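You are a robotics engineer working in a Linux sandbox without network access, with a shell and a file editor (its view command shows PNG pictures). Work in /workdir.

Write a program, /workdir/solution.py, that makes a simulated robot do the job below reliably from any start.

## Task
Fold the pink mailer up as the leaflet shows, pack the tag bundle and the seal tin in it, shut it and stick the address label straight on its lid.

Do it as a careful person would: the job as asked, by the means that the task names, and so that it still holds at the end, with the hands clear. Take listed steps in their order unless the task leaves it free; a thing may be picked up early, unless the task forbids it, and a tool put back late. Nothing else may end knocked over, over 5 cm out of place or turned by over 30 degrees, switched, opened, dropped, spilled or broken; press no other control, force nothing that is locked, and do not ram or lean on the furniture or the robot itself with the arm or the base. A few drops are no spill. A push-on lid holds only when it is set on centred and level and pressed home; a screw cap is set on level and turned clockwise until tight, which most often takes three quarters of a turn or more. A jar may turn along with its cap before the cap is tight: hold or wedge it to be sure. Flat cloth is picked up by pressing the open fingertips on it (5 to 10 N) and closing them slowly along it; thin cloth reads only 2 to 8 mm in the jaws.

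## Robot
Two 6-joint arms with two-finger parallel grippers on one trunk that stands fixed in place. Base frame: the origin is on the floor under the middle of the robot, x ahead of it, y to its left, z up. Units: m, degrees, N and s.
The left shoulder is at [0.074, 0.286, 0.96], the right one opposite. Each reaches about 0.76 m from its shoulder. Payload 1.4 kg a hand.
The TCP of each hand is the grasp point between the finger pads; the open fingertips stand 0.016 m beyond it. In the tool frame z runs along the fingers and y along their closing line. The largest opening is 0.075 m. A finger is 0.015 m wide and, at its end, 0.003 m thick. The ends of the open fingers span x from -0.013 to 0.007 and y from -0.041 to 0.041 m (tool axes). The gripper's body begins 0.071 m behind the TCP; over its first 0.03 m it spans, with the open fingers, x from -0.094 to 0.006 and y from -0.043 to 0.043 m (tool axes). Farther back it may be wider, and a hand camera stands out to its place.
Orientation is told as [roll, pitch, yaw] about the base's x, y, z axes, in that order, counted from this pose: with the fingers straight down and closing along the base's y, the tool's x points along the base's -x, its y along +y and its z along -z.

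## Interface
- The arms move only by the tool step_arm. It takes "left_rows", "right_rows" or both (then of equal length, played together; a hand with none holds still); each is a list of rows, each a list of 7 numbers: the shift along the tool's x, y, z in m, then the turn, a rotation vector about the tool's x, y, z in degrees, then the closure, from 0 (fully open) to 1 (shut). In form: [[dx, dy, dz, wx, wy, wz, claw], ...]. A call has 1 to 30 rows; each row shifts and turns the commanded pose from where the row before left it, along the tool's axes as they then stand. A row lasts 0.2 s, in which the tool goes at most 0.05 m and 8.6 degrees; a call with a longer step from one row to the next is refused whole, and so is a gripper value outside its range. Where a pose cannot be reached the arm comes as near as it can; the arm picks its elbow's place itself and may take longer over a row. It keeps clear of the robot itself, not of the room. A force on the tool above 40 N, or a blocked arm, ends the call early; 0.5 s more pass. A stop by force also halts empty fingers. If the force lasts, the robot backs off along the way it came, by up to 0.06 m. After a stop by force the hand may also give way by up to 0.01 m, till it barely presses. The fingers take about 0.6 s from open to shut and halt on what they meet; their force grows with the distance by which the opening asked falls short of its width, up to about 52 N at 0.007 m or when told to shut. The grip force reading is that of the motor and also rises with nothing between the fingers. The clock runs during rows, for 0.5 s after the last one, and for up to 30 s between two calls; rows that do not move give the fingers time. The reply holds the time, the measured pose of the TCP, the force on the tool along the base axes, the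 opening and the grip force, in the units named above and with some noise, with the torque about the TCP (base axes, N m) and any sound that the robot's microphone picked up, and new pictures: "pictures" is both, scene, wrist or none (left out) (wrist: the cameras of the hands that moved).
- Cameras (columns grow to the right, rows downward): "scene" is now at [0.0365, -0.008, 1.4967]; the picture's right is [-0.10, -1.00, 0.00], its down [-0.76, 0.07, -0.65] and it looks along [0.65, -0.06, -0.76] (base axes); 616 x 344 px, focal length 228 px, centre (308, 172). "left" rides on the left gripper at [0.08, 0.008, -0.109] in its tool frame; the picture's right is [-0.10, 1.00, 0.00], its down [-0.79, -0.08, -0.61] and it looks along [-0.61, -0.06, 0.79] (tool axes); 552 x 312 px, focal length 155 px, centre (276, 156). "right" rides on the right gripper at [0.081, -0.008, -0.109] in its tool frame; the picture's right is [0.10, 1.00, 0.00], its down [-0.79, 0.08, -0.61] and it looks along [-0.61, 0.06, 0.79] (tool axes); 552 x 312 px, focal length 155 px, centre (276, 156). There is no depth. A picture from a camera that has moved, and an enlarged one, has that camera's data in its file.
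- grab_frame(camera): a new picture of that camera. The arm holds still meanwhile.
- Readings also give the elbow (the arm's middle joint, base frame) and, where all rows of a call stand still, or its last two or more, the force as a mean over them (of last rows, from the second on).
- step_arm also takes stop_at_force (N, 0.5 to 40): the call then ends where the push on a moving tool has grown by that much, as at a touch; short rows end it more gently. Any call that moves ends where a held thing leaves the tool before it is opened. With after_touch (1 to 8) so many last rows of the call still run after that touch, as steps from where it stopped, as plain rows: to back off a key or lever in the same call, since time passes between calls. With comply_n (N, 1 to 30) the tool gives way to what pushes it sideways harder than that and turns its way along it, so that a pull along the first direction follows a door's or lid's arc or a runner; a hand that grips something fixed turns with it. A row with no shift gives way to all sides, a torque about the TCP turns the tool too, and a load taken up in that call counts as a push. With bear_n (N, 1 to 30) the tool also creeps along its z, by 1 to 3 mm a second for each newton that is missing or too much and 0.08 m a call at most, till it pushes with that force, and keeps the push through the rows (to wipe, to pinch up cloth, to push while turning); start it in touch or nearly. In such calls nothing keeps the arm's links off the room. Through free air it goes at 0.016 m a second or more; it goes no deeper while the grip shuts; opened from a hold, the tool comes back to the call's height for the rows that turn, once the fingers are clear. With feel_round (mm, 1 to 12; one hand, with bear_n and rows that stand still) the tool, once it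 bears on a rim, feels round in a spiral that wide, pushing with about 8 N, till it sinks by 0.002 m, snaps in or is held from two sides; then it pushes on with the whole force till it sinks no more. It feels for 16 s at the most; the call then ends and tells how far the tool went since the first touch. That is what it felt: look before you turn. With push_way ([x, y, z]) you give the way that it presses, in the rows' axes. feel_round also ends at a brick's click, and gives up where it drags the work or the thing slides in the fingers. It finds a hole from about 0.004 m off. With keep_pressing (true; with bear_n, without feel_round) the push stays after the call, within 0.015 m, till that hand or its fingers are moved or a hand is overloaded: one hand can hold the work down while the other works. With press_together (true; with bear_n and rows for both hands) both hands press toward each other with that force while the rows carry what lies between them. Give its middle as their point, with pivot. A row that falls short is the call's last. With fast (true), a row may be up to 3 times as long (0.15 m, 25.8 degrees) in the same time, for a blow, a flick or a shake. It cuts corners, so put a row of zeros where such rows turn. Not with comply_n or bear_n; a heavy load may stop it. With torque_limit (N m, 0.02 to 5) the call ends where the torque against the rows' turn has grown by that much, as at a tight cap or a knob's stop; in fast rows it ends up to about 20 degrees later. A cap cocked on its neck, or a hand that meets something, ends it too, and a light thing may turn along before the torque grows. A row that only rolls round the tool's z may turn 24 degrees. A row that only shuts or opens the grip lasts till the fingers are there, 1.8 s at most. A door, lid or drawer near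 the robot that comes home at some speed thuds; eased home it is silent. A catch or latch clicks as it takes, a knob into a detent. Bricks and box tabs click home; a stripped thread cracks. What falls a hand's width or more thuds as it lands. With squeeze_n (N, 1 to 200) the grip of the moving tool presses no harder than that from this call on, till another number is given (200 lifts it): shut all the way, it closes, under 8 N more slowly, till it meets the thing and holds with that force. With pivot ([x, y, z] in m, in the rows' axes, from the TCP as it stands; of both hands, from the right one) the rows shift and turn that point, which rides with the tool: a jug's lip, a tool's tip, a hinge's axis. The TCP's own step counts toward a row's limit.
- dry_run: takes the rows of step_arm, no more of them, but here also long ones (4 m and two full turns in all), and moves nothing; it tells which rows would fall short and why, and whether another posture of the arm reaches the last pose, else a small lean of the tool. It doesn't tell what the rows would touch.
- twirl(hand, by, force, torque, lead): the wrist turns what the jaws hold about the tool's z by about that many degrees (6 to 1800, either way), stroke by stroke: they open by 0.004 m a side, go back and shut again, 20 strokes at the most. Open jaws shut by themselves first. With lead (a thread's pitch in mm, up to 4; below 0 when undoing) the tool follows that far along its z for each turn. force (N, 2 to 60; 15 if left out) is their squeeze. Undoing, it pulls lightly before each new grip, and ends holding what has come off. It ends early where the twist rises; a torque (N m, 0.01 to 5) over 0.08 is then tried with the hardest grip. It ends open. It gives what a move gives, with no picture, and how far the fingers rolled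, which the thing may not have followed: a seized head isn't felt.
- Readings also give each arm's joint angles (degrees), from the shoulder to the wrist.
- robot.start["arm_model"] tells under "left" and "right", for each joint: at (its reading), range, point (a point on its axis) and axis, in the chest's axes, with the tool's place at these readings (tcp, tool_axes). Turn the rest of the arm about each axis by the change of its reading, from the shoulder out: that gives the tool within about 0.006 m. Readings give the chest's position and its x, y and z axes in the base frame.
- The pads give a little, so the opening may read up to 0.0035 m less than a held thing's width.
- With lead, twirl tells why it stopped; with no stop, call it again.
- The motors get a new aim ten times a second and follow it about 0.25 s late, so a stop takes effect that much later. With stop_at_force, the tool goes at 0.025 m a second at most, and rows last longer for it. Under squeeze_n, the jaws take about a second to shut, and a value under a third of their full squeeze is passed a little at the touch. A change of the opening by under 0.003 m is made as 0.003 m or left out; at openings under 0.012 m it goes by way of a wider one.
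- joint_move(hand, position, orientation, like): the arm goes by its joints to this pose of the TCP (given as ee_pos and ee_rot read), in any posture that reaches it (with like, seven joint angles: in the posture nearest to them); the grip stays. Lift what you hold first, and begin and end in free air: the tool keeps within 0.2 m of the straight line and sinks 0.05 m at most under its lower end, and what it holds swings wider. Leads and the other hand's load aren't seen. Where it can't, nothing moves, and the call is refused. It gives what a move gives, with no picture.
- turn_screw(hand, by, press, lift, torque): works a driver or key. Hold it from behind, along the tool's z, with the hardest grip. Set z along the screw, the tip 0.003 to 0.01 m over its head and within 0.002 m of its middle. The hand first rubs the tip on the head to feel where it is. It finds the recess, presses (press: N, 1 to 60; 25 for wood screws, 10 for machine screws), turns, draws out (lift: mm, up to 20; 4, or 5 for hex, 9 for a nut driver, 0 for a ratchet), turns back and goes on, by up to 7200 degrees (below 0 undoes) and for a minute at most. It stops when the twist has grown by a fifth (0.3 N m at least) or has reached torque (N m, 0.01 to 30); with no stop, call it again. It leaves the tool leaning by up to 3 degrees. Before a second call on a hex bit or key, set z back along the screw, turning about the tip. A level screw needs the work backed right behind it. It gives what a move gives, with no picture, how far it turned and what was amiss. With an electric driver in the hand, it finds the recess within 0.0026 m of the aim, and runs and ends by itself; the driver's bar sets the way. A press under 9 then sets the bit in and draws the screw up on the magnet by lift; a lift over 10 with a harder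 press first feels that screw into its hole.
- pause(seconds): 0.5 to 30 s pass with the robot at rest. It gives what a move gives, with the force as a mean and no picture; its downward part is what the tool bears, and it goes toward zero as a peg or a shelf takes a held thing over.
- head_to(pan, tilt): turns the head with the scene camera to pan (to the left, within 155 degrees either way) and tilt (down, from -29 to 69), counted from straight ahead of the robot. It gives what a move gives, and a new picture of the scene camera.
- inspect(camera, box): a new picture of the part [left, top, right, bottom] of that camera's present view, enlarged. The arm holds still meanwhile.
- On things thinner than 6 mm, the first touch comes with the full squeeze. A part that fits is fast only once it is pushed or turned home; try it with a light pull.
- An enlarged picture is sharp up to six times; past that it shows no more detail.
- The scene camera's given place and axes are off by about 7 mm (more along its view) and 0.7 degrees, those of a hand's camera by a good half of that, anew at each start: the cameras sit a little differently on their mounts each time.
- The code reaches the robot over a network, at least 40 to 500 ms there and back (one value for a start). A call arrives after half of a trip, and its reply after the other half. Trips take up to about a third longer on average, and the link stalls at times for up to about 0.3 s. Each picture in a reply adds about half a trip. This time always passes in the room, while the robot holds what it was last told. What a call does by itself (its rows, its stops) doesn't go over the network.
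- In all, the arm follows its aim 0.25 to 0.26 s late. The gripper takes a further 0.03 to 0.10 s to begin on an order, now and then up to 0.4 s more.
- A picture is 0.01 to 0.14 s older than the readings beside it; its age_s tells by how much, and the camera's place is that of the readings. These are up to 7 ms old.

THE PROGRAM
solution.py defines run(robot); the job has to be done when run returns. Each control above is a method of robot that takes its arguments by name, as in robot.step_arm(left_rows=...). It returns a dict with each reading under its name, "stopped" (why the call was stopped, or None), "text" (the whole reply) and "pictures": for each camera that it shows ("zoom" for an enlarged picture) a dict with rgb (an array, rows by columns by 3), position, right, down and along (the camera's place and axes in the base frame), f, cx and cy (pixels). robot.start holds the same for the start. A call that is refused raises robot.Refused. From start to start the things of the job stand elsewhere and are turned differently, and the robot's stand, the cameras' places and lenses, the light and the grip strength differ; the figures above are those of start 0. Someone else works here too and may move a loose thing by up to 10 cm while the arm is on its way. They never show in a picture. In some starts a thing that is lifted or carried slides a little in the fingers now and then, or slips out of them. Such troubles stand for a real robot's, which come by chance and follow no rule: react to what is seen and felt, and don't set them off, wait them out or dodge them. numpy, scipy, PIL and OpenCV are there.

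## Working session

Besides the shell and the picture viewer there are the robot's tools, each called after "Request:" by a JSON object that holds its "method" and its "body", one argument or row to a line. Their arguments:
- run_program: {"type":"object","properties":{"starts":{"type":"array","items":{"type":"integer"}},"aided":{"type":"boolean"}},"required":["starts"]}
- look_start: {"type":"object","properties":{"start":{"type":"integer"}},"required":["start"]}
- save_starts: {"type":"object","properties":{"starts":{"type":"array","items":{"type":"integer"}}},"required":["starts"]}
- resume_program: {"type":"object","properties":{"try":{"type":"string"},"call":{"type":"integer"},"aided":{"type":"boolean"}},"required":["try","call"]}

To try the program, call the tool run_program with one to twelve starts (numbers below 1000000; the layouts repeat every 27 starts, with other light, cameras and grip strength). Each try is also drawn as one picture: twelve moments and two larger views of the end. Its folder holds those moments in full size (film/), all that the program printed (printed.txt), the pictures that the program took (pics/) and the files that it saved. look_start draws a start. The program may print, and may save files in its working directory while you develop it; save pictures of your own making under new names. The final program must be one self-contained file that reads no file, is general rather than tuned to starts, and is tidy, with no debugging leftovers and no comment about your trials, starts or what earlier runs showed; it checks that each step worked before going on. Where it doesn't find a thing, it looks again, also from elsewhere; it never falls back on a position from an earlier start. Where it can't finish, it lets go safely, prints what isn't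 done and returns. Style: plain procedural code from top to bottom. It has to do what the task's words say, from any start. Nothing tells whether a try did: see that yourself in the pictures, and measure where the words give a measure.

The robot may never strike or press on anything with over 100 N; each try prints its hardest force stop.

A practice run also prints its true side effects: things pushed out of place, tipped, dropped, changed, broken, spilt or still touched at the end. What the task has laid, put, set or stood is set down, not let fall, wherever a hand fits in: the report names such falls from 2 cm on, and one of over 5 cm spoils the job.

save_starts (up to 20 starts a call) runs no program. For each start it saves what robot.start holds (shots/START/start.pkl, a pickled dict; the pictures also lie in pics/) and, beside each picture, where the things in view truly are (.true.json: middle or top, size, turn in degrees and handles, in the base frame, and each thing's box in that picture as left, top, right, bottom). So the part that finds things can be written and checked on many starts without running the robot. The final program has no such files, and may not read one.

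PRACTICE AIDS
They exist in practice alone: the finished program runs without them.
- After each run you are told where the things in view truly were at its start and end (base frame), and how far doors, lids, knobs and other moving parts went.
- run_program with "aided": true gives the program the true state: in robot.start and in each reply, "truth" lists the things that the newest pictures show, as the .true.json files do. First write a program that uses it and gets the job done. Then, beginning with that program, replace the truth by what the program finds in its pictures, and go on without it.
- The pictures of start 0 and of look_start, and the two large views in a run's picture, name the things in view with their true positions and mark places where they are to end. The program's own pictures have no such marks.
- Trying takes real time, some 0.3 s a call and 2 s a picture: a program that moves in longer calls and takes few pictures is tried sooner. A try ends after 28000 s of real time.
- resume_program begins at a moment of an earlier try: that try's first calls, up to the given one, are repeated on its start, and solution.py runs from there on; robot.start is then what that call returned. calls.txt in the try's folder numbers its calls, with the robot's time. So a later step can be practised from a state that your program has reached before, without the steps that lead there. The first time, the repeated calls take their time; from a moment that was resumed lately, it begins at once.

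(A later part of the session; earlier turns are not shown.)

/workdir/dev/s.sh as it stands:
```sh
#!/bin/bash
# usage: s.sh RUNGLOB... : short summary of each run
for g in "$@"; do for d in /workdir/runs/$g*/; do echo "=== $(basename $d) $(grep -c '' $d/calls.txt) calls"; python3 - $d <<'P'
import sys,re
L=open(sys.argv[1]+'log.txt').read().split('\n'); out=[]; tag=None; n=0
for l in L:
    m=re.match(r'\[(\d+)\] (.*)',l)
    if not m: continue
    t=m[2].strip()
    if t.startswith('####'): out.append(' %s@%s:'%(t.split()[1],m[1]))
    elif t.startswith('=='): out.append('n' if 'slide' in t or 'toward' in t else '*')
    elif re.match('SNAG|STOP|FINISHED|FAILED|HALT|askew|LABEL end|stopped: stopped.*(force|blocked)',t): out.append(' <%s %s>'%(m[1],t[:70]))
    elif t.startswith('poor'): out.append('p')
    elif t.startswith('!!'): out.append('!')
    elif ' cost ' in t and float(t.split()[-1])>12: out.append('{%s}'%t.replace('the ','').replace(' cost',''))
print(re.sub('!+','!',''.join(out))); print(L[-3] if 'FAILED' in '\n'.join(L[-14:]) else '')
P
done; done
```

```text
truly, parts that move: pink mailer right front ear turns from 90 (shut) to 0 (open) degrees: -0 at the start, -0 to 146.7 on the way, 89.5 at the end; pink mailer right outer wall turns from 90 (shut) to 0 (open) degrees: -0 at the start, -0.1 to 90.5 on the way, 89.5 at the end; pink mailer front wall turns from 90 (shut) to 0 (open) degrees: -0 at the start, -7.4 to 91.5 on the way, 90 at the end; pink mailer right wall top turns from 90 (shut) to 0 (open) degrees: 0 at the start, -0.1 to 101.5 on the way, 88.9 at the end; pink mailer right inner wall turns from 90 (shut) to 0 (open) degrees: 0 at the start, 0 to 104.1 on the way, 90.4 at the end; pink mailer right back ear turns from 90 (shut) to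 0 (open) degrees: 0 at the start, -21.9 to 150.3 on the way, 89.5 at the end; pink mailer back wall turns from 90 (shut) to 0 (open) degrees: -0 at the start, -1.7 to 149.9 on the way, 90.5 at the end; pink mailer left front ear turns from 90 (shut) to 0 (open) degrees: -0 at the start, -0 to 148.5 on the way, 89.5 at the end
While trying to pack the tag bundle, the tag bundle could not be lined up.

start 11: the program ran to its end; ended at 941 s after 392 calls; force stops 1, the hardest at 40 N; side effects: swap box front is still touched; picture: runs/093_start11/film.png
truly, at the start (base frame, m): pink mailer middle [0.455, 0.035, 0.751], turned -88.0 degrees; tag bundle middle [0.707, -0.144, 0.769], turned -179.0 degrees; pink mailer inside top [0.459, 0.035, 0.752], turned -88.0 degrees; seal tin middle [0.706, -0.067, 0.769], turned -179.0 degrees; pink mailer front wall middle [0.37, 0.032, 0.751], turned to -0.0 degrees (shut 90.0, open 0.0); pink mailer right front ear middle [0.374, -0.076, 0.751], turned to -0.0 degrees (shut 90.0, open 0.0); pink mailer left front ear middle [0.368, 0.14, 0.751], turned to -0.0 degrees (shut 90.0, open 0.0); pink mailer right inner wall middle [0.459, -0.142, 0.751], turned to 0.0 degrees (shut 90.0, open 0.0); pink mailer right wall top middle [0.459, -0.112, 0.751], turned to 0.0 degrees (shut 90.0, open 0.0); pink mailer right outer wall middle [0.458, -0.08, 0.751], turned to 0.0 degrees (shut 90.0, open 0.0); pink mailer left outer wall middle [0.451, 0.15, 0.751], turned to -0.0 degrees (shut 90.0, open 0.0); pink mailer left wall top middle [0.451, 0.181, 0.751], turned to 0.0 degrees (shut 90.0, open 0.0); pink mailer left inner wall middle [0.45, 0.212, 0.751], turned to 0.0 degrees (shut 90.0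, open 0.0); pink mailer right back ear middle [0.541, -0.071, 0.751], turned to 0.0 degrees (shut 90.0, open 0.0); pink mailer back wall middle [0.54, 0.037, 0.751], turned to 0.0 degrees (shut 90.0, open 0.0); pink mailer left back ear middle [0.535, 0.145, 0.751], turned to -0.0 degrees (shut 90.0, open 0.0)
truly, at the end (base frame, m): pink mailer middle [0.287, -0.458, 0.875], turned 156.0 degrees; tag bundle middle [0.706, -0.143, 0.768], turned -179.0 degrees; pink mailer inside top [0.285, -0.458, 0.872], turned 156.0 degrees; seal tin middle [0.704, -0.066, 0.767], turned -179.0 degrees; address label middle [0.708, -0.234, 0.834], turned -179.0 degrees; pink mailer right front ear middle [0.232, -0.474, 0.985], turned to 84.5 degrees (shut 90.0, open 0.0); pink mailer front wall middle [0.314, -0.484, 0.951], turned to -8.8 degrees (shut 90.0, open 0.0); pink mailer right outer wall middle [0.192, -0.416, 0.924], turned to -0.1 degrees (shut 90.0, open 0.0); pink mailer left front ear middle [0.374, -0.537, 0.913], turned to 85.2 degrees (shut 90.0, open 0.0); pink mailer right inner wall middle [0.14, -0.393, 0.95], turned to 0.1 degrees (shut 90.0, open 0.0); pink mailer right back ear middle [0.185, -0.44, 0.87], turned to 76.5 degrees (shut 90.0, open 0.0); pink mailer back wall middle [0.254, -0.459, 0.812], turned to 71.3 degrees (shut 90.0, open 0.0); pink mailer left outer wall middle [0.384, -0.495, 0.828], turned to -11.1 degrees (shut 90.0, open 0.0); pink mailer left back ear middle [0.327, -0.503, 0.797], turned to 91.4 degrees (shut 90.0, open 0.0); pink mailer right lid wing middle [0.13, -0.492, 0.832], turned to -0.2 degrees (shut 90.0, open 0.0); pink mailer lid middle [0.213, -0.527, 0.79], turned to 19.6 degrees (shut 90.0, open 0.0)
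truly, parts that move: pink mailer front wall turns from 90 (shut) to 0 (open) degrees: -0 at the start, -10.5 to 90.3 on the way, -8.8 at the end; pink mailer right front ear turns from 90 (shut) to 0 (open) degrees: -0 at the start, -0 to 144.5 on the way, 84.5 at the end; pink mailer left front ear turns from 90 (shut) to 0 (open) degrees: -0 at the start, -0 to 145.7 on the way, 85.2 at the end; pink mailer right inner wall turns from 90 (shut) to 0 (open) degrees: 0 at the start, 0 to 0.1 on the way, 0.1 at the end; pink mailer right wall top turns from 90 (shut) to 0 (open) degrees: 0 at the start, -0.2 to 0.1 on the way, -0.2 at the end; pink mailer right outer wall turns from 90 (shut) to 0 (open) degrees: 0 at the start, -0.1 to 0.9 on the way, -0.1 at the end; pink mailer left outer wall turns from 90 (shut) to 0 (open) degrees: -0 at the start, -11.7 to 1.4 on the way, -11.1 at the end; pink mailer left wall top turns from 90 (shut) to 0 (open) degrees: 0 at the start, -1.3 to 2 on the way, 0 at the end
While trying to slide the blank to the desk's edge, the arms were stopped: stopped in row 3 (left hand): the force on the tool passed its limit at 40 N (the readings are from after the stop); the commanded pose is now the measured one.
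While trying to close the left side, the side slipped off the finger.
While trying to close the left side, found no room to hold the mailer.

start 12: the program ran to its end; ended at 974 s after 449 calls; force stops 0; side effects: none; picture: runs/093_start12/film.png
truly, at the start (base frame, m): pink mailer middle [0.377, 0.214, 0.751], turned -128.0 degrees; tag bundle middle [0.427, -0.334, 0.768], turned 19.0 degrees; pink mailer inside top [0.38, 0.212, 0.752], turned -128.0 degrees; seal tin middle [0.451, -0.407, 0.767], turned 19.0 degrees; address label middle [0.398, -0.248, 0.834], turned 19.0 degrees; label feeder middle [0.385, -0.21, 0.796], turned 19.0 degrees; swap goods board middle [0.413, -0.291, 0.754], turned 19.0 degrees; pink mailer right inner wall middle [0.268, 0.074, 0.751], turned to -0.0 degrees (shut 90.0, open 0.0); pink mailer right wall top middle [0.287, 0.098, 0.751], turned to -0.0 degrees (shut 90.0, open 0.0); pink mailer right outer wall middle [0.306, 0.123, 0.751], turned to -0.0 degrees (shut 90.0, open 0.0); pink mailer right back ear middle [0.377, 0.078, 0.751], turned to 0.0 degrees (shut 90.0, open 0.0); pink mailer right front ear middle [0.245, 0.18, 0.751], turned to -0.0 degrees (shut 90.0, open 0.0); pink mailer right lid wing middle [0.451, 0.032, 0.751], turned to 0.0 degrees (shut 90.0, open 0.0); pink mailer back wall middle [0.444, 0.162, 0.751], turned to -0.0 degrees (shut 90.0, open 0.0); pink mailer front wall middle [0.31, 0.266, 0.751], turned to 0.0 degrees (shut 90.0, open 0.0); pink mailer lid middle [0.51, 0.111, 0.751], turned to 0.0 degrees (shut 90.0, open 0.0)
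truly, at the end (base frame, m): pink mailer middle [0.382, 0.17, 0.751], turned -90.0 degrees; tag bundle middle [0.427, -0.334, 0.768], turned 19.0 degrees; pink mailer inside top [0.386, 0.17, 0.752], turned -90.0 degrees; seal tin middle [0.451, -0.407, 0.767], turned 19.0 degrees; address label middle [0.398, -0.248, 0.834], turned 19.0 degrees; pink mailer left lid wing middle [0.455, 0.268, 0.864], turned to 11.6 degrees (shut 90.0, open 0.0); pink mailer left wall top middle [0.383, 0.254, 0.809], turned to 94.5 degrees (shut 90.0, open 0.0); pink mailer left front ear middle [0.352, 0.254, 0.778], turned to 89.5 degrees (shut 90.0, open 0.0); pink mailer left outer wall middle [0.383, 0.256, 0.78], turned to 89.6 degrees (shut 90.0, open 0.0); pink mailer left inner wall middle [0.383, 0.251, 0.78], turned to 86.0 degrees (shut 90.0, open 0.0); swap goods board middle [0.413, -0.291, 0.754], turned 19.0 degrees; pink mailer left back ear middle [0.415, 0.253, 0.779], turned to 89.5 degrees (shut 90.0, open 0.0); label feeder middle [0.385, -0.21, 0.796], turned 19.0 degrees; pink mailer tuck flap middle [0.484, 0.169, 0.937], turned to 0.1 degrees (shut 90.0, open 0.0); pink mailer front wall middle [0.327, 0.17, 0.78], turned to 91.1 degrees (shut 90.0, open 0.0); pink mailer lid middle [0.458, 0.17, 0.861], turned to -16.1 degrees (shut 90.0, open 0.0)
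truly, parts that move: pink mailer right inner wall turns from 90 (shut) to 0 (open) degrees: -0 at the start, -0.1 to 78.7 on the way, 30.8 at the end; pink mailer right wall top turns from 90 (shut) to 0 (open) degrees: -0 at the start, -0.2 to 157.8 on the way, 54 at the end; pink mailer right outer wall turns from 90 (shut) to 0 (open) degrees: -0 at the start, -7 to 15.2 on the way, 0.5 at the end; pink mailer right back ear turns from 90 (shut) to 0 (open) degrees: 0 at the start, -22.9 to 145 on the way, 79.2 at the end; pink mailer right front ear turns from 90 (shut) to 0 (open) degrees: -0 at the start, -0 to 152.9 on the way, 23.6 at the end; pink mailer right lid wing turns from 90 (shut) to 0 (open) degrees: 0 at the start, 0 to 0 on the way, 0 at the end; pink mailer back wall turns from 90 (shut) to 0 (open) degrees: -0 at the start, -0.8 to 150.2 on the way, 87.6 at the end; pink mailer front wall turns from 90 (shut) to 0 (open) degrees: 0 at the start, -7.8 to 91.3 on the way, 91.1 at the end
While trying to close the right side, the side slipped off the finger.

start 13: the program ran to its end; ended at 1027 s after 399 calls; force stops 0; side effects: none; picture: runs/093_start13/film.png
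truly, at the start (base frame, m): pink mailer middle [0.398, 0.198, 0.751], turned -128.0 degrees; tag bundle middle [0.602, -0.255, 0.768], turned 5.0 degrees; pink mailer inside top [0.401, 0.195, 0.752], turned -128.0 degrees; seal tin middle [0.609, -0.332, 0.767], turned 5.0 degrees; address label middle [0.594, -0.165, 0.834], turned 5.0 degrees; pink mailer right inner wall middle [0.288, 0.058, 0.751], turned to 0.0 degrees (shut 90.0, open 0.0); pink mailer right wall top middle [0.307, 0.083, 0.751], turned to -0.0 degrees (shut 90.0, open 0.0); pink mailer right outer wall middle [0.327, 0.107, 0.751], turned to -0.0 degrees (shut 90.0, open 0.0); pink mailer right front ear middle [0.265, 0.164, 0.751], turned to -0.0 degrees (shut 90.0, open 0.0); pink mailer right back ear middle [0.397, 0.061, 0.751], turned to 0.0 degrees (shut 90.0, open 0.0); pink mailer front wall middle [0.331, 0.25, 0.751], turned to 0.0 degrees (shut 90.0, open 0.0); pink mailer back wall middle [0.465, 0.145, 0.751], turned to -0.0 degrees (shut 90.0, open 0.0); pink mailer right lid wing middle [0.471, 0.015, 0.751], turned to 0.0 degrees (shut 90.0, open 0.0); pink mailer lid middle [0.53, 0.094, 0.751], turned to -0.0 degrees (shut 90.0, open 0.0); pink mailer left front ear middle [0.399, 0.334, 0.751], turned to -0.0 degrees (shut 90.0, open 0.0); pink mailer left outer wall middle [0.469, 0.288, 0.751], turned to -0.0 degrees (shut 90.0, open 0.0)
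truly, at the end (base frame, m): pink mailer middle [0.389, 0.143, 0.751], turned -90.0 degrees; tag bundle middle [0.602, -0.255, 0.768], turned 5.0 degrees; pink mailer inside top [0.393, 0.143, 0.752], turned -90.0 degrees; seal tin middle [0.609, -0.332, 0.767], turned 5.0 degrees; address label middle [0.594, -0.165, 0.834], turned 5.0 degrees; pink mailer left lid wing middle [0.452, 0.241, 0.865], turned to 11.5 degrees (shut 90.0, open 0.0); pink mailer left wall top middle [0.389, 0.226, 0.809], turned to 90.6 degrees (shut 90.0, open 0.0); pink mailer left front ear middle [0.358, 0.226, 0.779], turned to 89.5 degrees (shut 90.0, open 0.0); pink mailer left outer wall middle [0.389, 0.229, 0.78], turned to 89.6 degrees (shut 90.0, open 0.0); pink mailer left inner wall middle [0.389, 0.224, 0.78], turned to 89.9 degrees (shut 90.0, open 0.0); pink mailer left back ear middle [0.421, 0.226, 0.779], turned to 89.5 degrees (shut 90.0, open 0.0); pink mailer tuck flap middle [0.469, 0.142, 0.943], turned to 0.2 degrees (shut 90.0, open 0.0); pink mailer lid middle [0.455, 0.142, 0.863], turned to -8.8 degrees (shut 90.0, open 0.0); pink mailer front wall middle [0.333, 0.143, 0.78], turned to 89.5 degrees (shut 90.0, open 0.0); pink mailer back wall middle [0.446, 0.142, 0.78], turned to 89.1 degrees (shut 90.0, open 0.0)
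truly, parts that move: pink mailer right inner wall turns from 90 (shut) to 0 (open) degrees: 0 at the start, 0 to 103.8 on the way, 90.8 at the end; pink mailer right wall top turns from 90 (shut) to 0 (open) degrees: -0 at the start, -0.2 to 104 on the way, 89.6 at the end; pink mailer right outer wall turns from 90 (shut) to 0 (open) degrees: -0 at the start, -0.2 to 90.5 on the way, 89.6 at the end; pink mailer right front ear turns from 90 (shut) to 0 (open) degrees: -0 at the start, -0 to 156 on the way, 89.5 at the end; pink mailer right back ear turns from 90 (shut) to 0 (open) degrees: 0 at the start, -20.9 to 150.3 on the way, 89.5 at the end; pink mailer front wall turns from 90 (shut) to 0 (open) degrees: 0 at the start, -7.4 to 91 on the way, 89.5 at the end; pink mailer back wall turns from 90 (shut) to 0 (open) degrees: -0 at the start, -0.8 to 149.6 on the way, 89.1 at the end; pink mailer right lid wing turns from 90 (shut) to 0 (open) degrees: 0 at the start, 0 to 0 on the way, 0 at the end
While trying to pack the tag bundle, found no room to pack the tag bundle.
While trying to pack the tag bundle, found no room to pack the tag bundle.

start 15: the program ran to its end; ended at 1296 s after 591 calls; force stops 0; side effects: none; picture: runs/093_start15/film.png
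truly, at the start (base frame, m): pink mailer middle [0.342, 0.173, 0.751], turned -91.0 degrees; tag bundle middle [0.515, -0.269, 0.768], turned 47.0 degrees; pink mailer inside top [0.346, 0.173, 0.752], turned -91.0 degrees; seal tin middle [0.571, -0.322, 0.767], turned 47.0 degrees; address label middle [0.448, -0.208, 0.834], turned 47.0 degrees; pink mailer right front ear middle [0.256, 0.067, 0.751], turned to -0.0 degrees (shut 90.0, open 0.0); pink mailer right outer wall middle [0.34, 0.058, 0.751], turned to 0.0 degrees (shut 90.0, open 0.0); pink mailer front wall middle [0.257, 0.175, 0.751], turned to -0.0 degrees (shut 90.0, open 0.0); pink mailer right wall top middle [0.339, 0.027, 0.751], turned to 0.0 degrees (shut 90.0, open 0.0); pink mailer right inner wall middle [0.338, -0.004, 0.751], turned to 0.0 degrees (shut 90.0, open 0.0); pink mailer right back ear middle [0.423, 0.063, 0.751], turned to 0.0 degrees (shut 90.0, open 0.0); pink mailer back wall middle [0.427, 0.171, 0.751], turned to -0.0 degrees (shut 90.0, open 0.0); pink mailer left front ear middle [0.261, 0.283, 0.751], turned to -0.0 degrees (shut 90.0, open 0.0); pink mailer left outer wall middle [0.344, 0.288, 0.751], turned to -0.0 degrees (shut 90.0, open 0.0); pink mailer right lid wing middle [0.511, 0.07, 0.751], turned to 0.0 degrees (shut 90.0, open 0.0); pink mailer left wall top middle [0.345, 0.319, 0.751], turned to 0.0 degrees (shut 90.0, open 0.0)
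truly, at the end (base frame, m): pink mailer middle [0.374, 0.201, 0.751], turned 179.0 degrees; tag bundle middle [0.41, 0.197, 0.761], turned -83.0 degrees; pink mailer inside top [0.374, 0.197, 0.752], turned 179.0 degrees; seal tin middle [0.347, 0.191, 0.76], turned 52.0 degrees; address label middle [0.448, -0.208, 0.834], turned 47.0 degrees; pink mailer front wall middle [0.376, 0.257, 0.78], turned to 90.9 degrees (shut 90.0, open 0.0); pink mailer tuck flap middle [0.373, 0.16, 0.944], turned to -0.0 degrees (shut 90.0, open 0.0); pink mailer right lid wing middle [0.293, 0.175, 0.863], turned to 81.6 degrees (shut 90.0, open 0.0); pink mailer right front ear middle [0.292, 0.234, 0.778], turned to 89.5 degrees (shut 90.0, open 0.0); pink mailer right wall top middle [0.291, 0.203, 0.809], turned to 89.2 degrees (shut 90.0, open 0.0); pink mailer right inner wall middle [0.293, 0.203, 0.781], turned to 90.8 degrees (shut 90.0, open 0.0); pink mailer right outer wall middle [0.288, 0.203, 0.78], turned to 89.6 degrees (shut 90.0, open 0.0); pink mailer lid middle [0.373, 0.152, 0.864], turned to 4.4 degrees (shut 90.0, open 0.0); pink mailer left lid wing middle [0.452, 0.172, 0.863], turned to 87.1 degrees (shut 90.0, open 0.0); pink mailer left front ear middle [0.459, 0.23, 0.778], turned to 89.5 degrees (shut 90.0, open 0.0); pink mailer right back ear middle [0.29, 0.173, 0.778], turned to 89.5 degrees (shut 90.0, open 0.0)
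truly, parts that move: pink mailer right front ear turns from 90 (shut) to 0 (open) degrees: -0 at the start, -0 to 146.8 on the way, 89.5 at the end; pink mailer right outer wall turns from 90 (shut) to 0 (open) degrees: 0 at the start, -0.3 to 90.5 on the way, 89.6 at the end; pink mailer front wall turns from 90 (shut) to 0 (open) degrees: -0 at the start, -7.8 to 91.3 on the way, 90.9 at the end; pink mailer right wall top turns from 90 (shut) to 0 (open) degrees: 0 at the start, -0.1 to 104.2 on the way, 89.2 at the end; pink mailer right inner wall turns from 90 (shut) to 0 (open) degrees: 0 at the start, 0 to 103.8 on the way, 90.8 at the end; pink mailer right back ear turns from 90 (shut) to 0 (open) degrees: 0 at the start, -21.4 to 154.5 on the way, 89.5 at the end; pink mailer back wall turns from 90 (shut) to 0 (open) degrees: -0 at the start, -0.8 to 149.7 on the way, 91.2 at the end; pink mailer left front ear turns from 90 (shut) to 0 (open) degrees: -0 at the start, -0 to 154.5 on the way, 89.5 at the end

start 17: the program ran to its end; ended at 1004 s after 445 calls; force stops 0; side effects: none; picture: runs/093_start17/film.png
truly, at the start (base frame, m): pink mailer middle [0.377, 0.166, 0.751], turned -164.0 degrees; tag bundle middle [0.535, -0.347, 0.768], turned -12.0 degrees; pink mailer inside top [0.378, 0.162, 0.752], turned -164.0 degrees; seal tin middle [0.519, -0.422, 0.767], turned -12.0 degrees; address label middle [0.554, -0.258, 0.834], turned -12.0 degrees; pink mailer right back ear middle [0.295, 0.057, 0.751], turned to 0.0 degrees (shut 90.0, open 0.0); pink mailer right outer wall middle [0.266, 0.135, 0.751], turned to -0.0 degrees (shut 90.0, open 0.0); pink mailer right wall top middle [0.236, 0.127,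 0.751], turned to -0.0 degrees (shut 90.0, open 0.0); pink mailer right inner wall middle [0.206, 0.118, 0.751], turned to -0.0 degrees (shut 90.0, open 0.0); pink mailer right lid wing middle [0.327, -0.025, 0.751], turned to 0.0 degrees (shut 90.0, open 0.0); pink mailer back wall middle [0.4, 0.084, 0.751], turned to -0.0 degrees (shut 90.0, open 0.0); pink mailer right front ear middle [0.25, 0.217, 0.751], turned to -0.0 degrees (shut 90.0, open 0.0); pink mailer lid middle [0.422, 0.003, 0.751], turned to 0.0 degrees (shut 90.0, open 0.0); pink mailer front wall middle [0.354, 0.247, 0.751], turned to 0.0 degrees (shut 90.0, open 0.0); pink mailer tuck flap middle [0.444, -0.074, 0.751], turned to -0.0 degrees (shut 90.0, open 0.0); pink mailer left back ear middle [0.503, 0.115, 0.751], turned to 0.0 degrees (shut 90.0, open 0.0)
truly, at the end (base frame, m): pink mailer middle [0.402, 0.136, 0.751], turned -91.0 degrees; tag bundle middle [0.535, -0.347, 0.768], turned -12.0 degrees; pink mailer inside top [0.406, 0.136, 0.752], turned -91.0 degrees; seal tin middle [0.519, -0.422, 0.767], turned -12.0 degrees; address label middle [0.554, -0.258, 0.834], turned -12.0 degrees; pink mailer left lid wing middle [0.469, 0.233, 0.865], turned to 15.2 degrees (shut 90.0, open 0.0); pink mailer left wall top middle [0.403, 0.22, 0.809], turned to 88.4 degrees (shut 90.0, open 0.0); pink mailer left front ear middle [0.372, 0.22, 0.778], turned to 89.5 degrees (shut 90.0, open 0.0); pink mailer left outer wall middle [0.403, 0.222, 0.78], turned to 89.6 degrees (shut 90.0, open 0.0); pink mailer left inner wall middle [0.403, 0.217, 0.781], turned to 92.1 degrees (shut 90.0, open 0.0); pink mailer left back ear middle [0.436, 0.219, 0.78], turned to 89.5 degrees (shut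 90.0, open 0.0); pink mailer tuck flap middle [0.489, 0.134, 0.942], turned to 0.1 degrees (shut 90.0, open 0.0); pink mailer front wall middle [0.346, 0.137, 0.78], turned to 90.1 degrees (shut 90.0, open 0.0); pink mailer lid middle [0.472, 0.135, 0.863], turned to -9.2 degrees (shut 90.0, open 0.0); mailer leaflet middle [0.673, 0.525, 0.883], turned -102.0 degrees; swap goods board middle [0.544, -0.303, 0.754], turned -12.0 degrees
truly, parts that move: pink mailer right back ear turns from 90 (shut) to 0 (open) degrees: 0 at the start, -18 to 114.4 on the way, 65.8 at the end; pink mailer right outer wall turns from 90 (shut) to 0 (open) degrees: -0 at the start, -0.1 to 11.2 on the way, 0.6 at the end; pink mailer right wall top turns from 90 (shut) to 0 (open) degrees: -0 at the start, -0.2 to 25.7 on the way, 23.1 at the end; pink mailer right inner wall turns from 90 (shut) to 0 (open) degrees: -0 at the start, -1.1 to 6.2 on the way, -0.6 at the end; pink mailer right lid wing turns from 90 (shut) to 0 (open) degrees: 0 at the start, 0 to 0.8 on the way, 0.7 at the end; pink mailer back wall turns from 90 (shut) to 0 (open) degrees: -0 at the start, -1 to 148.5 on the way, 87.3 at the end; pink mailer right front ear turns from 90 (shut) to 0 (open) degrees: -0 at the start, -0 to 138.2 on the way, 80.3 at the end; pink mailer lid turns from 90 (shut) to 0 (open) degrees: 0 at the start, -29 to 18.3 on the way, -9.2 at the end
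While trying to close the right side, the side slipped off the finger.
While trying to close the right side, the side slipped off the finger.

start 0: the program ran to its end; ended at 1350 s after 622 calls; force stops 0; side effects: none; picture: runs/093_start0/film.png
truly, at the start (base frame, m): pink mailer middle [0.428, 0.124, 0.751], turned -103.0 degrees; tag bundle middle [0.436, -0.348, 0.768], turned -18.0 degrees; pink mailer inside top [0.432, 0.123, 0.752], turned -103.0 degrees; seal tin middle [0.412, -0.421, 0.767], turned -18.0 degrees; address label middle [0.464, -0.262, 0.834], turned -18.0 degrees; pink mailer right front ear middle [0.322, 0.038, 0.751], turned to -0.0 degrees (shut 90.0, open 0.0); pink mailer front wall middle [0.345, 0.143, 0.751], turned to 0.0 degrees (shut 90.0, open 0.0); pink mailer right outer wall middle [0.401, 0.012, 0.751], turned to -0.0 degrees (shut 90.0, open 0.0); pink mailer right wall top middle [0.394, -0.019, 0.751], turned to 0.0 degrees (shut 90.0, open 0.0); pink mailer right inner wall middle [0.387, -0.049, 0.751], turned to 0.0 degrees (shut 90.0, open 0.0); pink mailer right back ear middle [0.484, -0.001, 0.751], turned to 0.0 degrees (shut 90.0, open 0.0); pink mailer left front ear middle [0.371, 0.248, 0.751], turned to -0.0 degrees (shut 90.0, open 0.0); pink mailer back wall middle [0.511, 0.104, 0.751], turned to -0.0 degrees (shut 90.0, open 0.0); pink mailer left outer wall middle [0.454, 0.236, 0.751], turned to -0.0 degrees (shut 90.0, open 0.0); pink mailer left wall top middle [0.461, 0.266, 0.751], turned to 0.0 degrees (shut 90.0, open 0.0); label feeder middle [0.476, -0.223, 0.796], turned -18.0 degrees
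truly, at the end (base frame, m): pink mailer middle [0.382, 0.118, 0.751], turned 173.0 degrees; tag bundle middle [0.421, 0.126, 0.761], turned -82.0 degrees; pink mailer inside top [0.381, 0.115, 0.752], turned 173.0 degrees; seal tin middle [0.348, 0.152, 0.76], turned -24.0 degrees; address label middle [0.464, -0.262, 0.834], turned -18.0 degrees; swap goods board middle [0.45, -0.305, 0.754], turned -18.0 degrees; pink mailer tuck flap middle [0.388, 0.172, 0.796], turned to 95.7 degrees (shut 90.0, open 0.0); pink mailer right front ear middle [0.303, 0.16, 0.778], turned to 89.5 degrees (shut 90.0, open 0.0); pink mailer front wall middle [0.389, 0.174, 0.78], turned to 89.8 degrees (shut 90.0, open 0.0); pink mailer right wall top middle [0.299, 0.128, 0.809], turned to 89.7 degrees (shut 90.0, open 0.0); label feeder middle [0.476, -0.223, 0.796], turned -18.0 degrees; pink mailer right lid wing middle [0.305, 0.131, 0.794], turned to 90.1 degrees (shut 90.0, open 0.0); pink mailer right outer wall middle [0.296, 0.129, 0.78], turned to 89.6 degrees (shut 90.0, open 0.0); pink mailer right inner wall middle [0.301, 0.128, 0.781], turned to 90.1 degrees (shut 90.0, open 0.0); pink mailer lid middle [0.382, 0.117, 0.816], turned to 82.9 degrees (shut 90.0, open 0.0); pink mailer right back ear middle [0.295, 0.097, 0.778], turned to 89.5 degrees (shut 90.0, open 0.0)
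truly, parts that move: pink mailer right front ear turns from 90 (shut) to 0 (open) degrees: -0 at the start, -0 to 150.8 on the way, 89.5 at the end; pink mailer front wall turns from 90 (shut) to 0 (open) degrees: 0 at the start, -7.5 to 91.5 on the way, 89.8 at the end; pink mailer right outer wall turns from 90 (shut) to 0 (open) degrees: -0 at the start, -0.1 to 90.5 on the way, 89.6 at the end; pink mailer right wall top turns from 90 (shut) to 0 (open) degrees: 0 at the start, -0.1 to 101.6 on the way, 89.7 at the end; pink mailer right inner wall turns from 90 (shut) to 0 (open) degrees: 0 at the start, 0 to 96.9 on the way, 90.1 at the end; pink mailer right back ear turns from 90 (shut) to 0 (open) degrees: 0 at the start, -19.8 to 150.9 on the way, 89.5 at the end; pink mailer left front ear turns from 90 (shut) to 0 (open) degrees: -0 at the start, -0 to 149 on the way, 89.5 at the end; pink mailer back wall turns from 90 (shut) to 0 (open) degrees: -0 at the start, -0.7 to 149.2 on the way, 90.2 at the end

start 16: the program ran to its end; ended at 1309 s after 600 calls; force stops 0; side effects: none; picture: runs/093_start16/film.png
truly, at the start (base frame, m): pink mailer middle [0.445, 0.118, 0.751], turned -119.0 degrees; tag bundle middle [0.495, -0.273, 0.768], turned 144.0 degrees; pink mailer inside top [0.448, 0.116, 0.752], turned -119.0 degrees; seal tin middle [0.54, -0.211, 0.767], turned 144.0 degrees; address label middle [0.442, -0.347, 0.834], turned 144.0 degrees; pink mailer right front ear middle [0.319, 0.064, 0.751], turned to -0.0 degrees (shut 90.0, open 0.0); pink mailer right wall top middle [0.373, -0.01, 0.751], turned to 0.0 degrees (shut 90.0, open 0.0); pink mailer right inner wall middle [0.358, -0.037, 0.751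], turned to 0.0 degrees (shut 90.0, open 0.0); pink mailer right outer wall middle [0.389, 0.017, 0.751], turned to -0.0 degrees (shut 90.0, open 0.0); label feeder middle [0.419, -0.38, 0.796], turned 144.0 degrees; pink mailer front wall middle [0.371, 0.159, 0.751], turned to 0.0 degrees (shut 90.0, open 0.0); pink mailer right back ear middle [0.465, -0.017, 0.751], turned to 0.0 degrees (shut 90.0, open 0.0); pink mailer back wall middle [0.519, 0.076, 0.751], turned to -0.0 degrees (shut 90.0, open 0.0); pink mailer left front ear middle [0.425, 0.253, 0.751], turned to -0.0 degrees (shut 90.0, open 0.0); swap goods board middle [0.469, -0.31, 0.754], turned 144.0 degrees; pink mailer left outer wall middle [0.501, 0.218, 0.751], turned to -0.0 degrees (shut 90.0, open 0.0)
truly, at the end (base frame, m): pink mailer middle [0.382, 0.154, 0.751], turned -173.0 degrees; tag bundle middle [0.417, 0.158, 0.761], turned 108.0 degrees; pink mailer inside top [0.382, 0.15, 0.752], turned -173.0 degrees; seal tin middle [0.352, 0.148, 0.76], turned 59.0 degrees; address label middle [0.442, -0.347, 0.834], turned 144.0 degrees; label feeder middle [0.419, -0.38, 0.796], turned 144.0 degrees; swap goods board middle [0.469, -0.31, 0.754], turned 144.0 degrees; pink mailer tuck flap middle [0.375, 0.208, 0.797], turned to 96.7 degrees (shut 90.0, open 0.0); pink mailer front wall middle [0.375, 0.21, 0.78], turned to 89.4 degrees (shut 90.0, open 0.0); pink mailer right front ear middle [0.295, 0.175, 0.779], turned to 89.5 degrees (shut 90.0, open 0.0); pink mailer right wall top middle [0.299, 0.144, 0.809], turned to 90.7 degrees (shut 90.0, open 0.0); pink mailer right lid wing middle [0.304, 0.148, 0.795], turned to 89.5 degrees (shut 90.0, open 0.0); pink mailer lid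 middle [0.382, 0.153, 0.816], turned to 81.7 degrees (shut 90.0, open 0.0); pink mailer right inner wall middle [0.301, 0.144, 0.78], turned to 89.1 degrees (shut 90.0, open 0.0); pink mailer right outer wall middle [0.296, 0.143, 0.78], turned to 89.6 degrees (shut 90.0, open 0.0); pink mailer left front ear middle [0.461, 0.196, 0.779], turned to 89.5 degrees (shut 90.0, open 0.0)
truly, parts that move: pink mailer right front ear turns from 90 (shut) to 0 (open) degrees: -0 at the start, -0 to 151.7 on the way, 89.5 at the end; pink mailer right wall top turns from 90 (shut) to 0 (open) degrees: 0 at the start, -0.2 to 104.2 on the way, 90.7 at the end; pink mailer right inner wall turns from 90 (shut) to 0 (open) degrees: 0 at the start, 0 to 94.9 on the way, 89.1 at the end; pink mailer right outer wall turns from 90 (shut) to 0 (open) degrees: -0 at the start, -0.2 to 90.5 on the way, 89.6 at the end; pink mailer front wall turns from 90 (shut) to 0 (open) degrees: 0 at the start, -6.3 to 91.5 on the way, 89.4 at the end; pink mailer right back ear turns from 90 (shut) to 0 (open) degrees: 0 at the start, -19.5 to 149.6 on the way, 89.5 at the end; pink mailer back wall turns from 90 (shut) to 0 (open) degrees: -0 at the start, -1.4 to 149.1 on the way, 90.8 at the end; pink mailer left front ear turns from 90 (shut) to 0 (open) degrees: -0 at the start, -0 to 145.6 on the way, 89.5 at the end

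start 21: the program ran to its end; ended at 924 s after 415 calls; force stops 0; side effects: none; picture: runs/093_start21/film.png
truly, at the start (base frame, m): pink mailer middle [0.441, 0.218, 0.751], turned -87.0 degrees; tag bundle middle [0.645, -0.075, 0.768], turned 109.0 degrees; pink mailer inside top [0.445, 0.218, 0.752], turned -87.0 degrees; seal tin middle [0.718, -0.05, 0.767], turned 109.0 degrees; address label middle [0.559, -0.104, 0.834], turned 109.0 degrees; pink mailer front wall middle [0.357, 0.214, 0.751], turned to -0.0 degrees (shut 90.0, open 0.0); pink mailer right front ear middle [0.363, 0.106, 0.751], turned to -0.0 degrees (shut 90.0, open 0.0); pink mailer left front ear middle [0.353, 0.322, 0.751], turned to -0.0 degrees (shut 90.0, open 0.0); pink mailer right outer wall middle [0.447, 0.103, 0.751], turned to 0.0 degrees (shut 90.0, open 0.0); pink mailer right wall top middle [0.448, 0.072, 0.751], turned to 0.0 degrees (shut 90.0, open 0.0); pink mailer left outer wall middle [0.436, 0.333, 0.751], turned to 0.0 degrees (shut 90.0, open 0.0); pink mailer right inner wall middle [0.45, 0.041, 0.751], turned to 0.0 degrees (shut 90.0, open 0.0); pink mailer left wall top middle [0.435, 0.364, 0.751], turned to 0.0 degrees (shut 90.0, open 0.0); pink mailer back wall middle [0.526, 0.222, 0.751], turned to -0.0 degrees (shut 90.0, open 0.0); pink mailer left inner wall middle [0.433, 0.395, 0.751], turned to 0.0 degrees (shut 90.0, open 0.0); pink mailer right back ear middle [0.53, 0.114, 0.751], turned to 0.0 degrees (shut 90.0, open 0.0)
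truly, at the end (base frame, m): pink mailer middle [0.41, 0.134, 0.751], turned -88.0 degrees; tag bundle middle [0.645, -0.075, 0.768], turned 109.0 degrees; pink mailer inside top [0.414, 0.135, 0.752], turned -88.0 degrees; seal tin middle [0.718, -0.05, 0.767], turned 109.0 degrees; address label middle [0.559, -0.104, 0.834], turned 109.0 degrees; pink mailer left lid wing middle [0.471, 0.235, 0.865], turned to 17.6 degrees (shut 90.0, open 0.0); pink mailer left wall top middle [0.406, 0.218, 0.809], turned to 90.3 degrees (shut 90.0, open 0.0); pink mailer left front ear middle [0.375, 0.217, 0.778], turned to 89.5 degrees (shut 90.0, open 0.0); pink mailer left outer wall middle [0.406, 0.22, 0.78], turned to 89.6 degrees (shut 90.0, open 0.0); pink mailer left inner wall middle [0.406, 0.216, 0.78], turned to 90.2 degrees (shut 90.0, open 0.0); pink mailer left back ear middle [0.438, 0.219, 0.779], turned to 89.5 degrees (shut 90.0, open 0.0); pink mailer tuck flap middle [0.503, 0.138, 0.94], turned to 0.1 degrees (shut 90.0, open 0.0); pink mailer lid middle [0.481, 0.137, 0.862], turned to -14.9 degrees (shut 90.0, open 0.0); pink mailer front wall middle [0.354, 0.132, 0.78], turned to 89.8 degrees (shut 90.0, open 0.0); pink mailer back wall middle [0.466, 0.137, 0.78], turned to 89.2 degrees (shut 90.0, open 0.0)
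truly, parts that move: pink mailer front wall turns from 90 (shut) to 0 (open) degrees: -0 at the start, -7.8 to 91.2 on the way, 89.8 at the end; pink mailer right front ear turns from 90 (shut) to 0 (open) degrees: -0 at the start, -2.5 to 146.4 on the way, 89.5 at the end; pink mailer left front ear turns from 90 (shut) to 0 (open) degrees: -0 at the start, -0 to 156 on the way, 89.5 at the end; pink mailer right outer wall turns from 90 (shut) to 0 (open) degrees: 0 at the start, -0.1 to 90.5 on the way, 89.6 at the end; pink mailer right wall top turns from 90 (shut) to 0 (open) degrees: 0 at the start, -0.1 to 104.1 on the way, 88.7 at the end; pink mailer left outer wall turns from 90 (shut) to 0 (open) degrees: 0 at the start, -0.1 to 90.5 on the way, 89.6 at the end; pink mailer right inner wall turns from 90 (shut) to 0 (open) degrees: 0 at the start, 0 to 99.6 on the way, 91.7 at the end; pink mailer left wall top turns from 90 (shut) to 0 (open) degrees: 0 at the start, 0 to 103.1 on the way, 90.3 at the end
While trying to pack the tag bundle, found no room to slide the tag bundle.
While trying to pack the tag bundle, found no room to slide the tag bundle.

start 26: the program ran to its end; ended at 1698 s after 716 calls; force stops 0; side effects: none; picture: runs/093_start26/film.png
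truly, at the start (base frame, m): pink mailer middle [0.504, 0.099, 0.751], turned 4.0 degrees; tag bundle middle [0.648, -0.276, 0.768], turned 87.0 degrees; pink mailer inside top [0.504, 0.103, 0.752], turned 4.0 degrees; seal tin middle [0.725, -0.28, 0.767], turned 87.0 degrees; address label middle [0.558, -0.27, 0.834], turned 87.0 degrees; pink mailer left inner wall middle [0.327, 0.087, 0.751], turned to -0.0 degrees (shut 90.0, open 0.0); pink mailer left wall top middle [0.358, 0.089, 0.751], turned to -0.0 degrees (shut 90.0, open 0.0); pink mailer left outer wall middle [0.389, 0.091, 0.751], turned to -0.0 degrees (shut 90.0, open 0.0); pink mailer left back ear middle [0.39, 0.175, 0.751], turned to 0.0 degrees (shut 90.0, open 0.0); pink mailer left front ear middle [0.402, 0.008, 0.751], turned to -0.0 degrees (shut 90.0, open 0.0); pink mailer left lid wing middle [0.393, 0.262, 0.751], turned to 0.0 degrees (shut 90.0, open 0.0); pink mailer back wall middle [0.498, 0.184, 0.751], turned to -0.0 degrees (shut 90.0, open 0.0); pink mailer front wall middle [0.51, 0.015, 0.751], turned to 0.0 degrees (shut 90.0, open 0.0); pink mailer lid middle [0.492, 0.268, 0.751], turned to 0.0 degrees (shut 90.0, open 0.0); pink mailer tuck flap middle [0.486, 0.348, 0.751], turned to -0.0 degrees (shut 90.0, open 0.0); pink mailer right back ear middle [0.606, 0.19, 0.751], turned to 0.0 degrees (shut 90.0, open 0.0)
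truly, at the end (base frame, m): pink mailer middle [0.395, 0.146, 0.751], turned -90.0 degrees; tag bundle middle [0.391, 0.182, 0.761], turned 11.0 degrees; pink mailer inside top [0.399, 0.146, 0.752], turned -90.0 degrees; seal tin middle [0.713, -0.338, 0.767], turned 110.0 degrees; address label middle [0.558, -0.271, 0.834], turned 87.0 degrees; pink mailer left lid wing middle [0.467, 0.246, 0.864], turned to 9.0 degrees (shut 90.0, open 0.0); pink mailer left wall top middle [0.395, 0.23, 0.809], turned to 92.1 degrees (shut 90.0, open 0.0); pink mailer left front ear middle [0.363, 0.23, 0.779], turned to 89.5 degrees (shut 90.0, open 0.0); pink mailer left outer wall middle [0.395, 0.232, 0.78], turned to 89.6 degrees (shut 90.0, open 0.0); pink mailer left inner wall middle [0.395, 0.228, 0.78], turned to 88.3 degrees (shut 90.0, open 0.0); pink mailer left back ear middle [0.427, 0.23, 0.779], turned to 89.5 degrees (shut 90.0, open 0.0); label feeder middle [0.518, -0.268, 0.796], turned 87.0 degrees; pink mailer tuck flap middle [0.496, 0.147, 0.937], turned to 0.2 degrees (shut 90.0, open 0.0); pink mailer lid middle [0.47, 0.147, 0.861], turned to -17.7 degrees (shut 90.0, open 0.0); pink mailer front wall middle [0.339, 0.146, 0.78], turned to 89.1 degrees (shut 90.0, open 0.0); pink mailer back wall middle [0.452, 0.147, 0.78], turned to 89.0 degrees (shut 90.0, open 0.0)
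truly, parts that move: pink mailer left inner wall turns from 90 (shut) to 0 (open) degrees: -0 at the start, -0 to 95 on the way, 88.3 at the end; pink mailer left wall top turns from 90 (shut) to 0 (open) degrees: -0 at the start, -0 to 103.3 on the way, 92.1 at the end; pink mailer left outer wall turns from 90 (shut) to 0 (open) degrees: -0 at the start, -0 to 90.5 on the way, 89.6 at the end; pink mailer left back ear turns from 90 (shut) to 0 (open) degrees: 0 at the start, -21.4 to 159.9 on the way, 89.5 at the end; pink mailer left front ear turns from 90 (shut) to 0 (open) degrees: -0 at the start, -0 to 148.5 on the way, 89.5 at the end; pink mailer left lid wing turns from 90 (shut) to 0 (open) degrees: 0 at the start, 0 to 23 on the way, 9 at the end; pink mailer back wall turns from 90 (shut) to 0 (open) degrees: -0 at the start, -1.7 to 149.7 on the way, 89 at the end; pink mailer front wall turns from 90 (shut) to 0 (open) degrees: 0 at the start, -5.7 to 89.4 on the way, 89.1 at the end
While trying to pack the tag bundle, the tag bundle is not in the jaws.
While trying to pack the seal tin, the seal tin could not be lined up.
While trying to pack the seal tin, the seal tin could not be lined up.
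```

```bash
cd /workdir; dev/s.sh 093 | sed 's/ \(ready\|back\|half\|front\|over\|bright\|bleft\|lean\|fright\|fleft\|tag\|sea\|wleft\|wright\|lid\|sleft\|sright\)@[0-9]*:\*\?n* / /g; s/ \(ready\|back\|half\|front\|over\|bright\|bleft\|lean\|fright\|fleft\|tag\|sea\|wleft\|wright\|lid\|sleft\|sright\)@[0-9]*:\*\?n* / /g; s/\^\+//g' | grep -v '^$' | cut -c1-700
```

```text
=== 093_start0 622 calls
 front@163:* bright@200:*{prop back wall 17.1} fleft@277:* sleft@297:*{hold mailer 21.9} sright@348:*{hold mailer 14.8} wright@488:* turn@506:*p lid@517:*p curl@539:*pp*p <621 FAILED             >
RuntimeError: could not tuck the lid in
=== 093_start11 392 calls
 <88 stopped: stopped in row 3 (left hand): the force on the tool passed it> <88 STOP []> <88 SNAG the arms were stopped: stopped in row 3 (left hand): the force on>nnnnnn bright@268:*{prop back wall 13.5} fleft@344:* sleft@364:*{hold mailer 17.9}p <381 SNAG the side slipped off the finger>p*{hold mailer 59719.8} <388 SNAG found no room to hold the mailer>p <391 FAILED         >
RuntimeError: could not close the left side
=== 093_start12 449 calls
 front@169:* lean@244:* sleft@300:*{hold mailer 21.5} sright@352:*{hold mailer 12.2}*{hold mailer 12.2} <443 SNAG the side slipped off the finger> <448 FAILED        >
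RuntimeError: could not close the right side
=== 093_start13 399 calls
 front@151:* lean@226:* sleft@281:*{hold mailer 23.1} sright@332:*{hold mailer 14.8} tag@377:*{pack tag bundle inf} <382 SNAG found no room to pack the tag bundle>*{pack tag bundle inf} <392 SNAG found no room to pack the tag bundle> <398 FAILED         >
RuntimeError: could not pack the tag bundle
=== 093_start15 591 calls
 front@136:* bright@174:*{prop back wall 18.1} bleft@192:*{prop back wall 13.0}* lean@231:** sleft@296:*{hold mailer 20.1} sright@345:*{hold mailer 13.1}! tag@392:** wright@486:** turn@522:** lid@543:*p*p <590 FAILED              >
RuntimeError: could not crease the lid
=== 093_start16 600 calls
 front@150:* bright@186:*{prop back wall 14.8} bleft@204:*{prop back wall 16.5} sleft@259:*{hold mailer 20.2} sright@311:*{hold mailer 15.3} wright@455:* turn@473:** lid@495:*p curl@517:*pp*p <599 FAILED             >
RuntimeError: could not tuck the lid in
=== 093_start17 445 calls
 back@75:*nnnnnn{tilt blank 25.5}! bright@237:** fleft@322:** sleft@351:*{hold mailer 18.7} sright@402:*{hold mailer 14.4} <418 SNAG the side slipped off the finger>*{hold mailer 14.4} <439 SNAG the side slipped off the finger> <444 FAILED        >
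RuntimeError: could not close the right side
=== 093_start2 420 calls
 front@162:* bright@198:*{prop back wall 28.9} fleft@272:* sleft@292:*{hold mailer 20.5} <393 STOP ['right hand out of reach, approached as far as the arm can: row > <393 SNAG the arms were stopped: out of reach> <398 stopped: stopped in row 1 (left hand): the arm was blocked (arm near t> <398 STOP []> <401 STOP ['right hand out of reach, approached as far as the arm can: row > <403 STOP ['right hand out of reach, approached as far as the arm can: row >* <410 STOP ['left hand out of reach, approached as far as the arm can: row 2> <410 SNAG the arms were stopped: out of reach> <419 FAILED        >
RuntimeError: could not close the right side
=== 093_start21 415 calls
 back@76:*nn! over@170:*{hold mailer 12.4} fright@248:* sleft@286:*{hold mailer 19.8} sright@337:*{hold mailer 15.5} tag@383:**{slide tag bundle 61.1} <398 SNAG found no room to slide the tag bundle>*{slide tag bundle 60.9} <408 SNAG found no room to slide the tag bundle> <414 FAILED         >
RuntimeError: could not pack the tag bundle
=== 093_start26 716 calls
 back@75:*n{push mailer 17.0}nnnnp bright@225:*{prop back wall 14.0} fleft@300:* sleft@320:*{hold mailer 16.5} sright@370:*{hold mailer 14.8}p tag@423:*{slide tag bundle 23.6}{slide tag bundle 12.3} <488 SNAG the tag bundle is not in the jaws>* <613 SNAG the seal tin could not be lined up>!* <709 SNAG the seal tin could not be lined up>! <715 FAILED           >
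RuntimeError: could not pack the seal tin
=== 093_start4 701 calls
 back@76:*nnnp bright@205:* bleft@225:*{prop back wall 30.1}** fleft@313:** sleft@342:*{hold mailer 20.6} sright@393:*{hold mailer 18.3}p! tag@439:**ppp <600 SNAG the seal tin could not be lined up>p* <694 SNAG the seal tin could not be lined up> <700 FAILED           >
RuntimeError: could not pack the seal tin
=== 093_start7 762 calls
 front@221:* lean@299:* fleft@336:** sleft@366:*{hold mailer 19.1} sright@422:*{hold mailer 14.8} tag@466:*{slide tag bundle 12.2} <554 SNAG the tag bundle could not be lined up>!*{pack tag bundle 12.8} turn@654:* lid@663:*p curl@684:*pp*p <761 FAILED             >
RuntimeError: could not tuck the lid in
```

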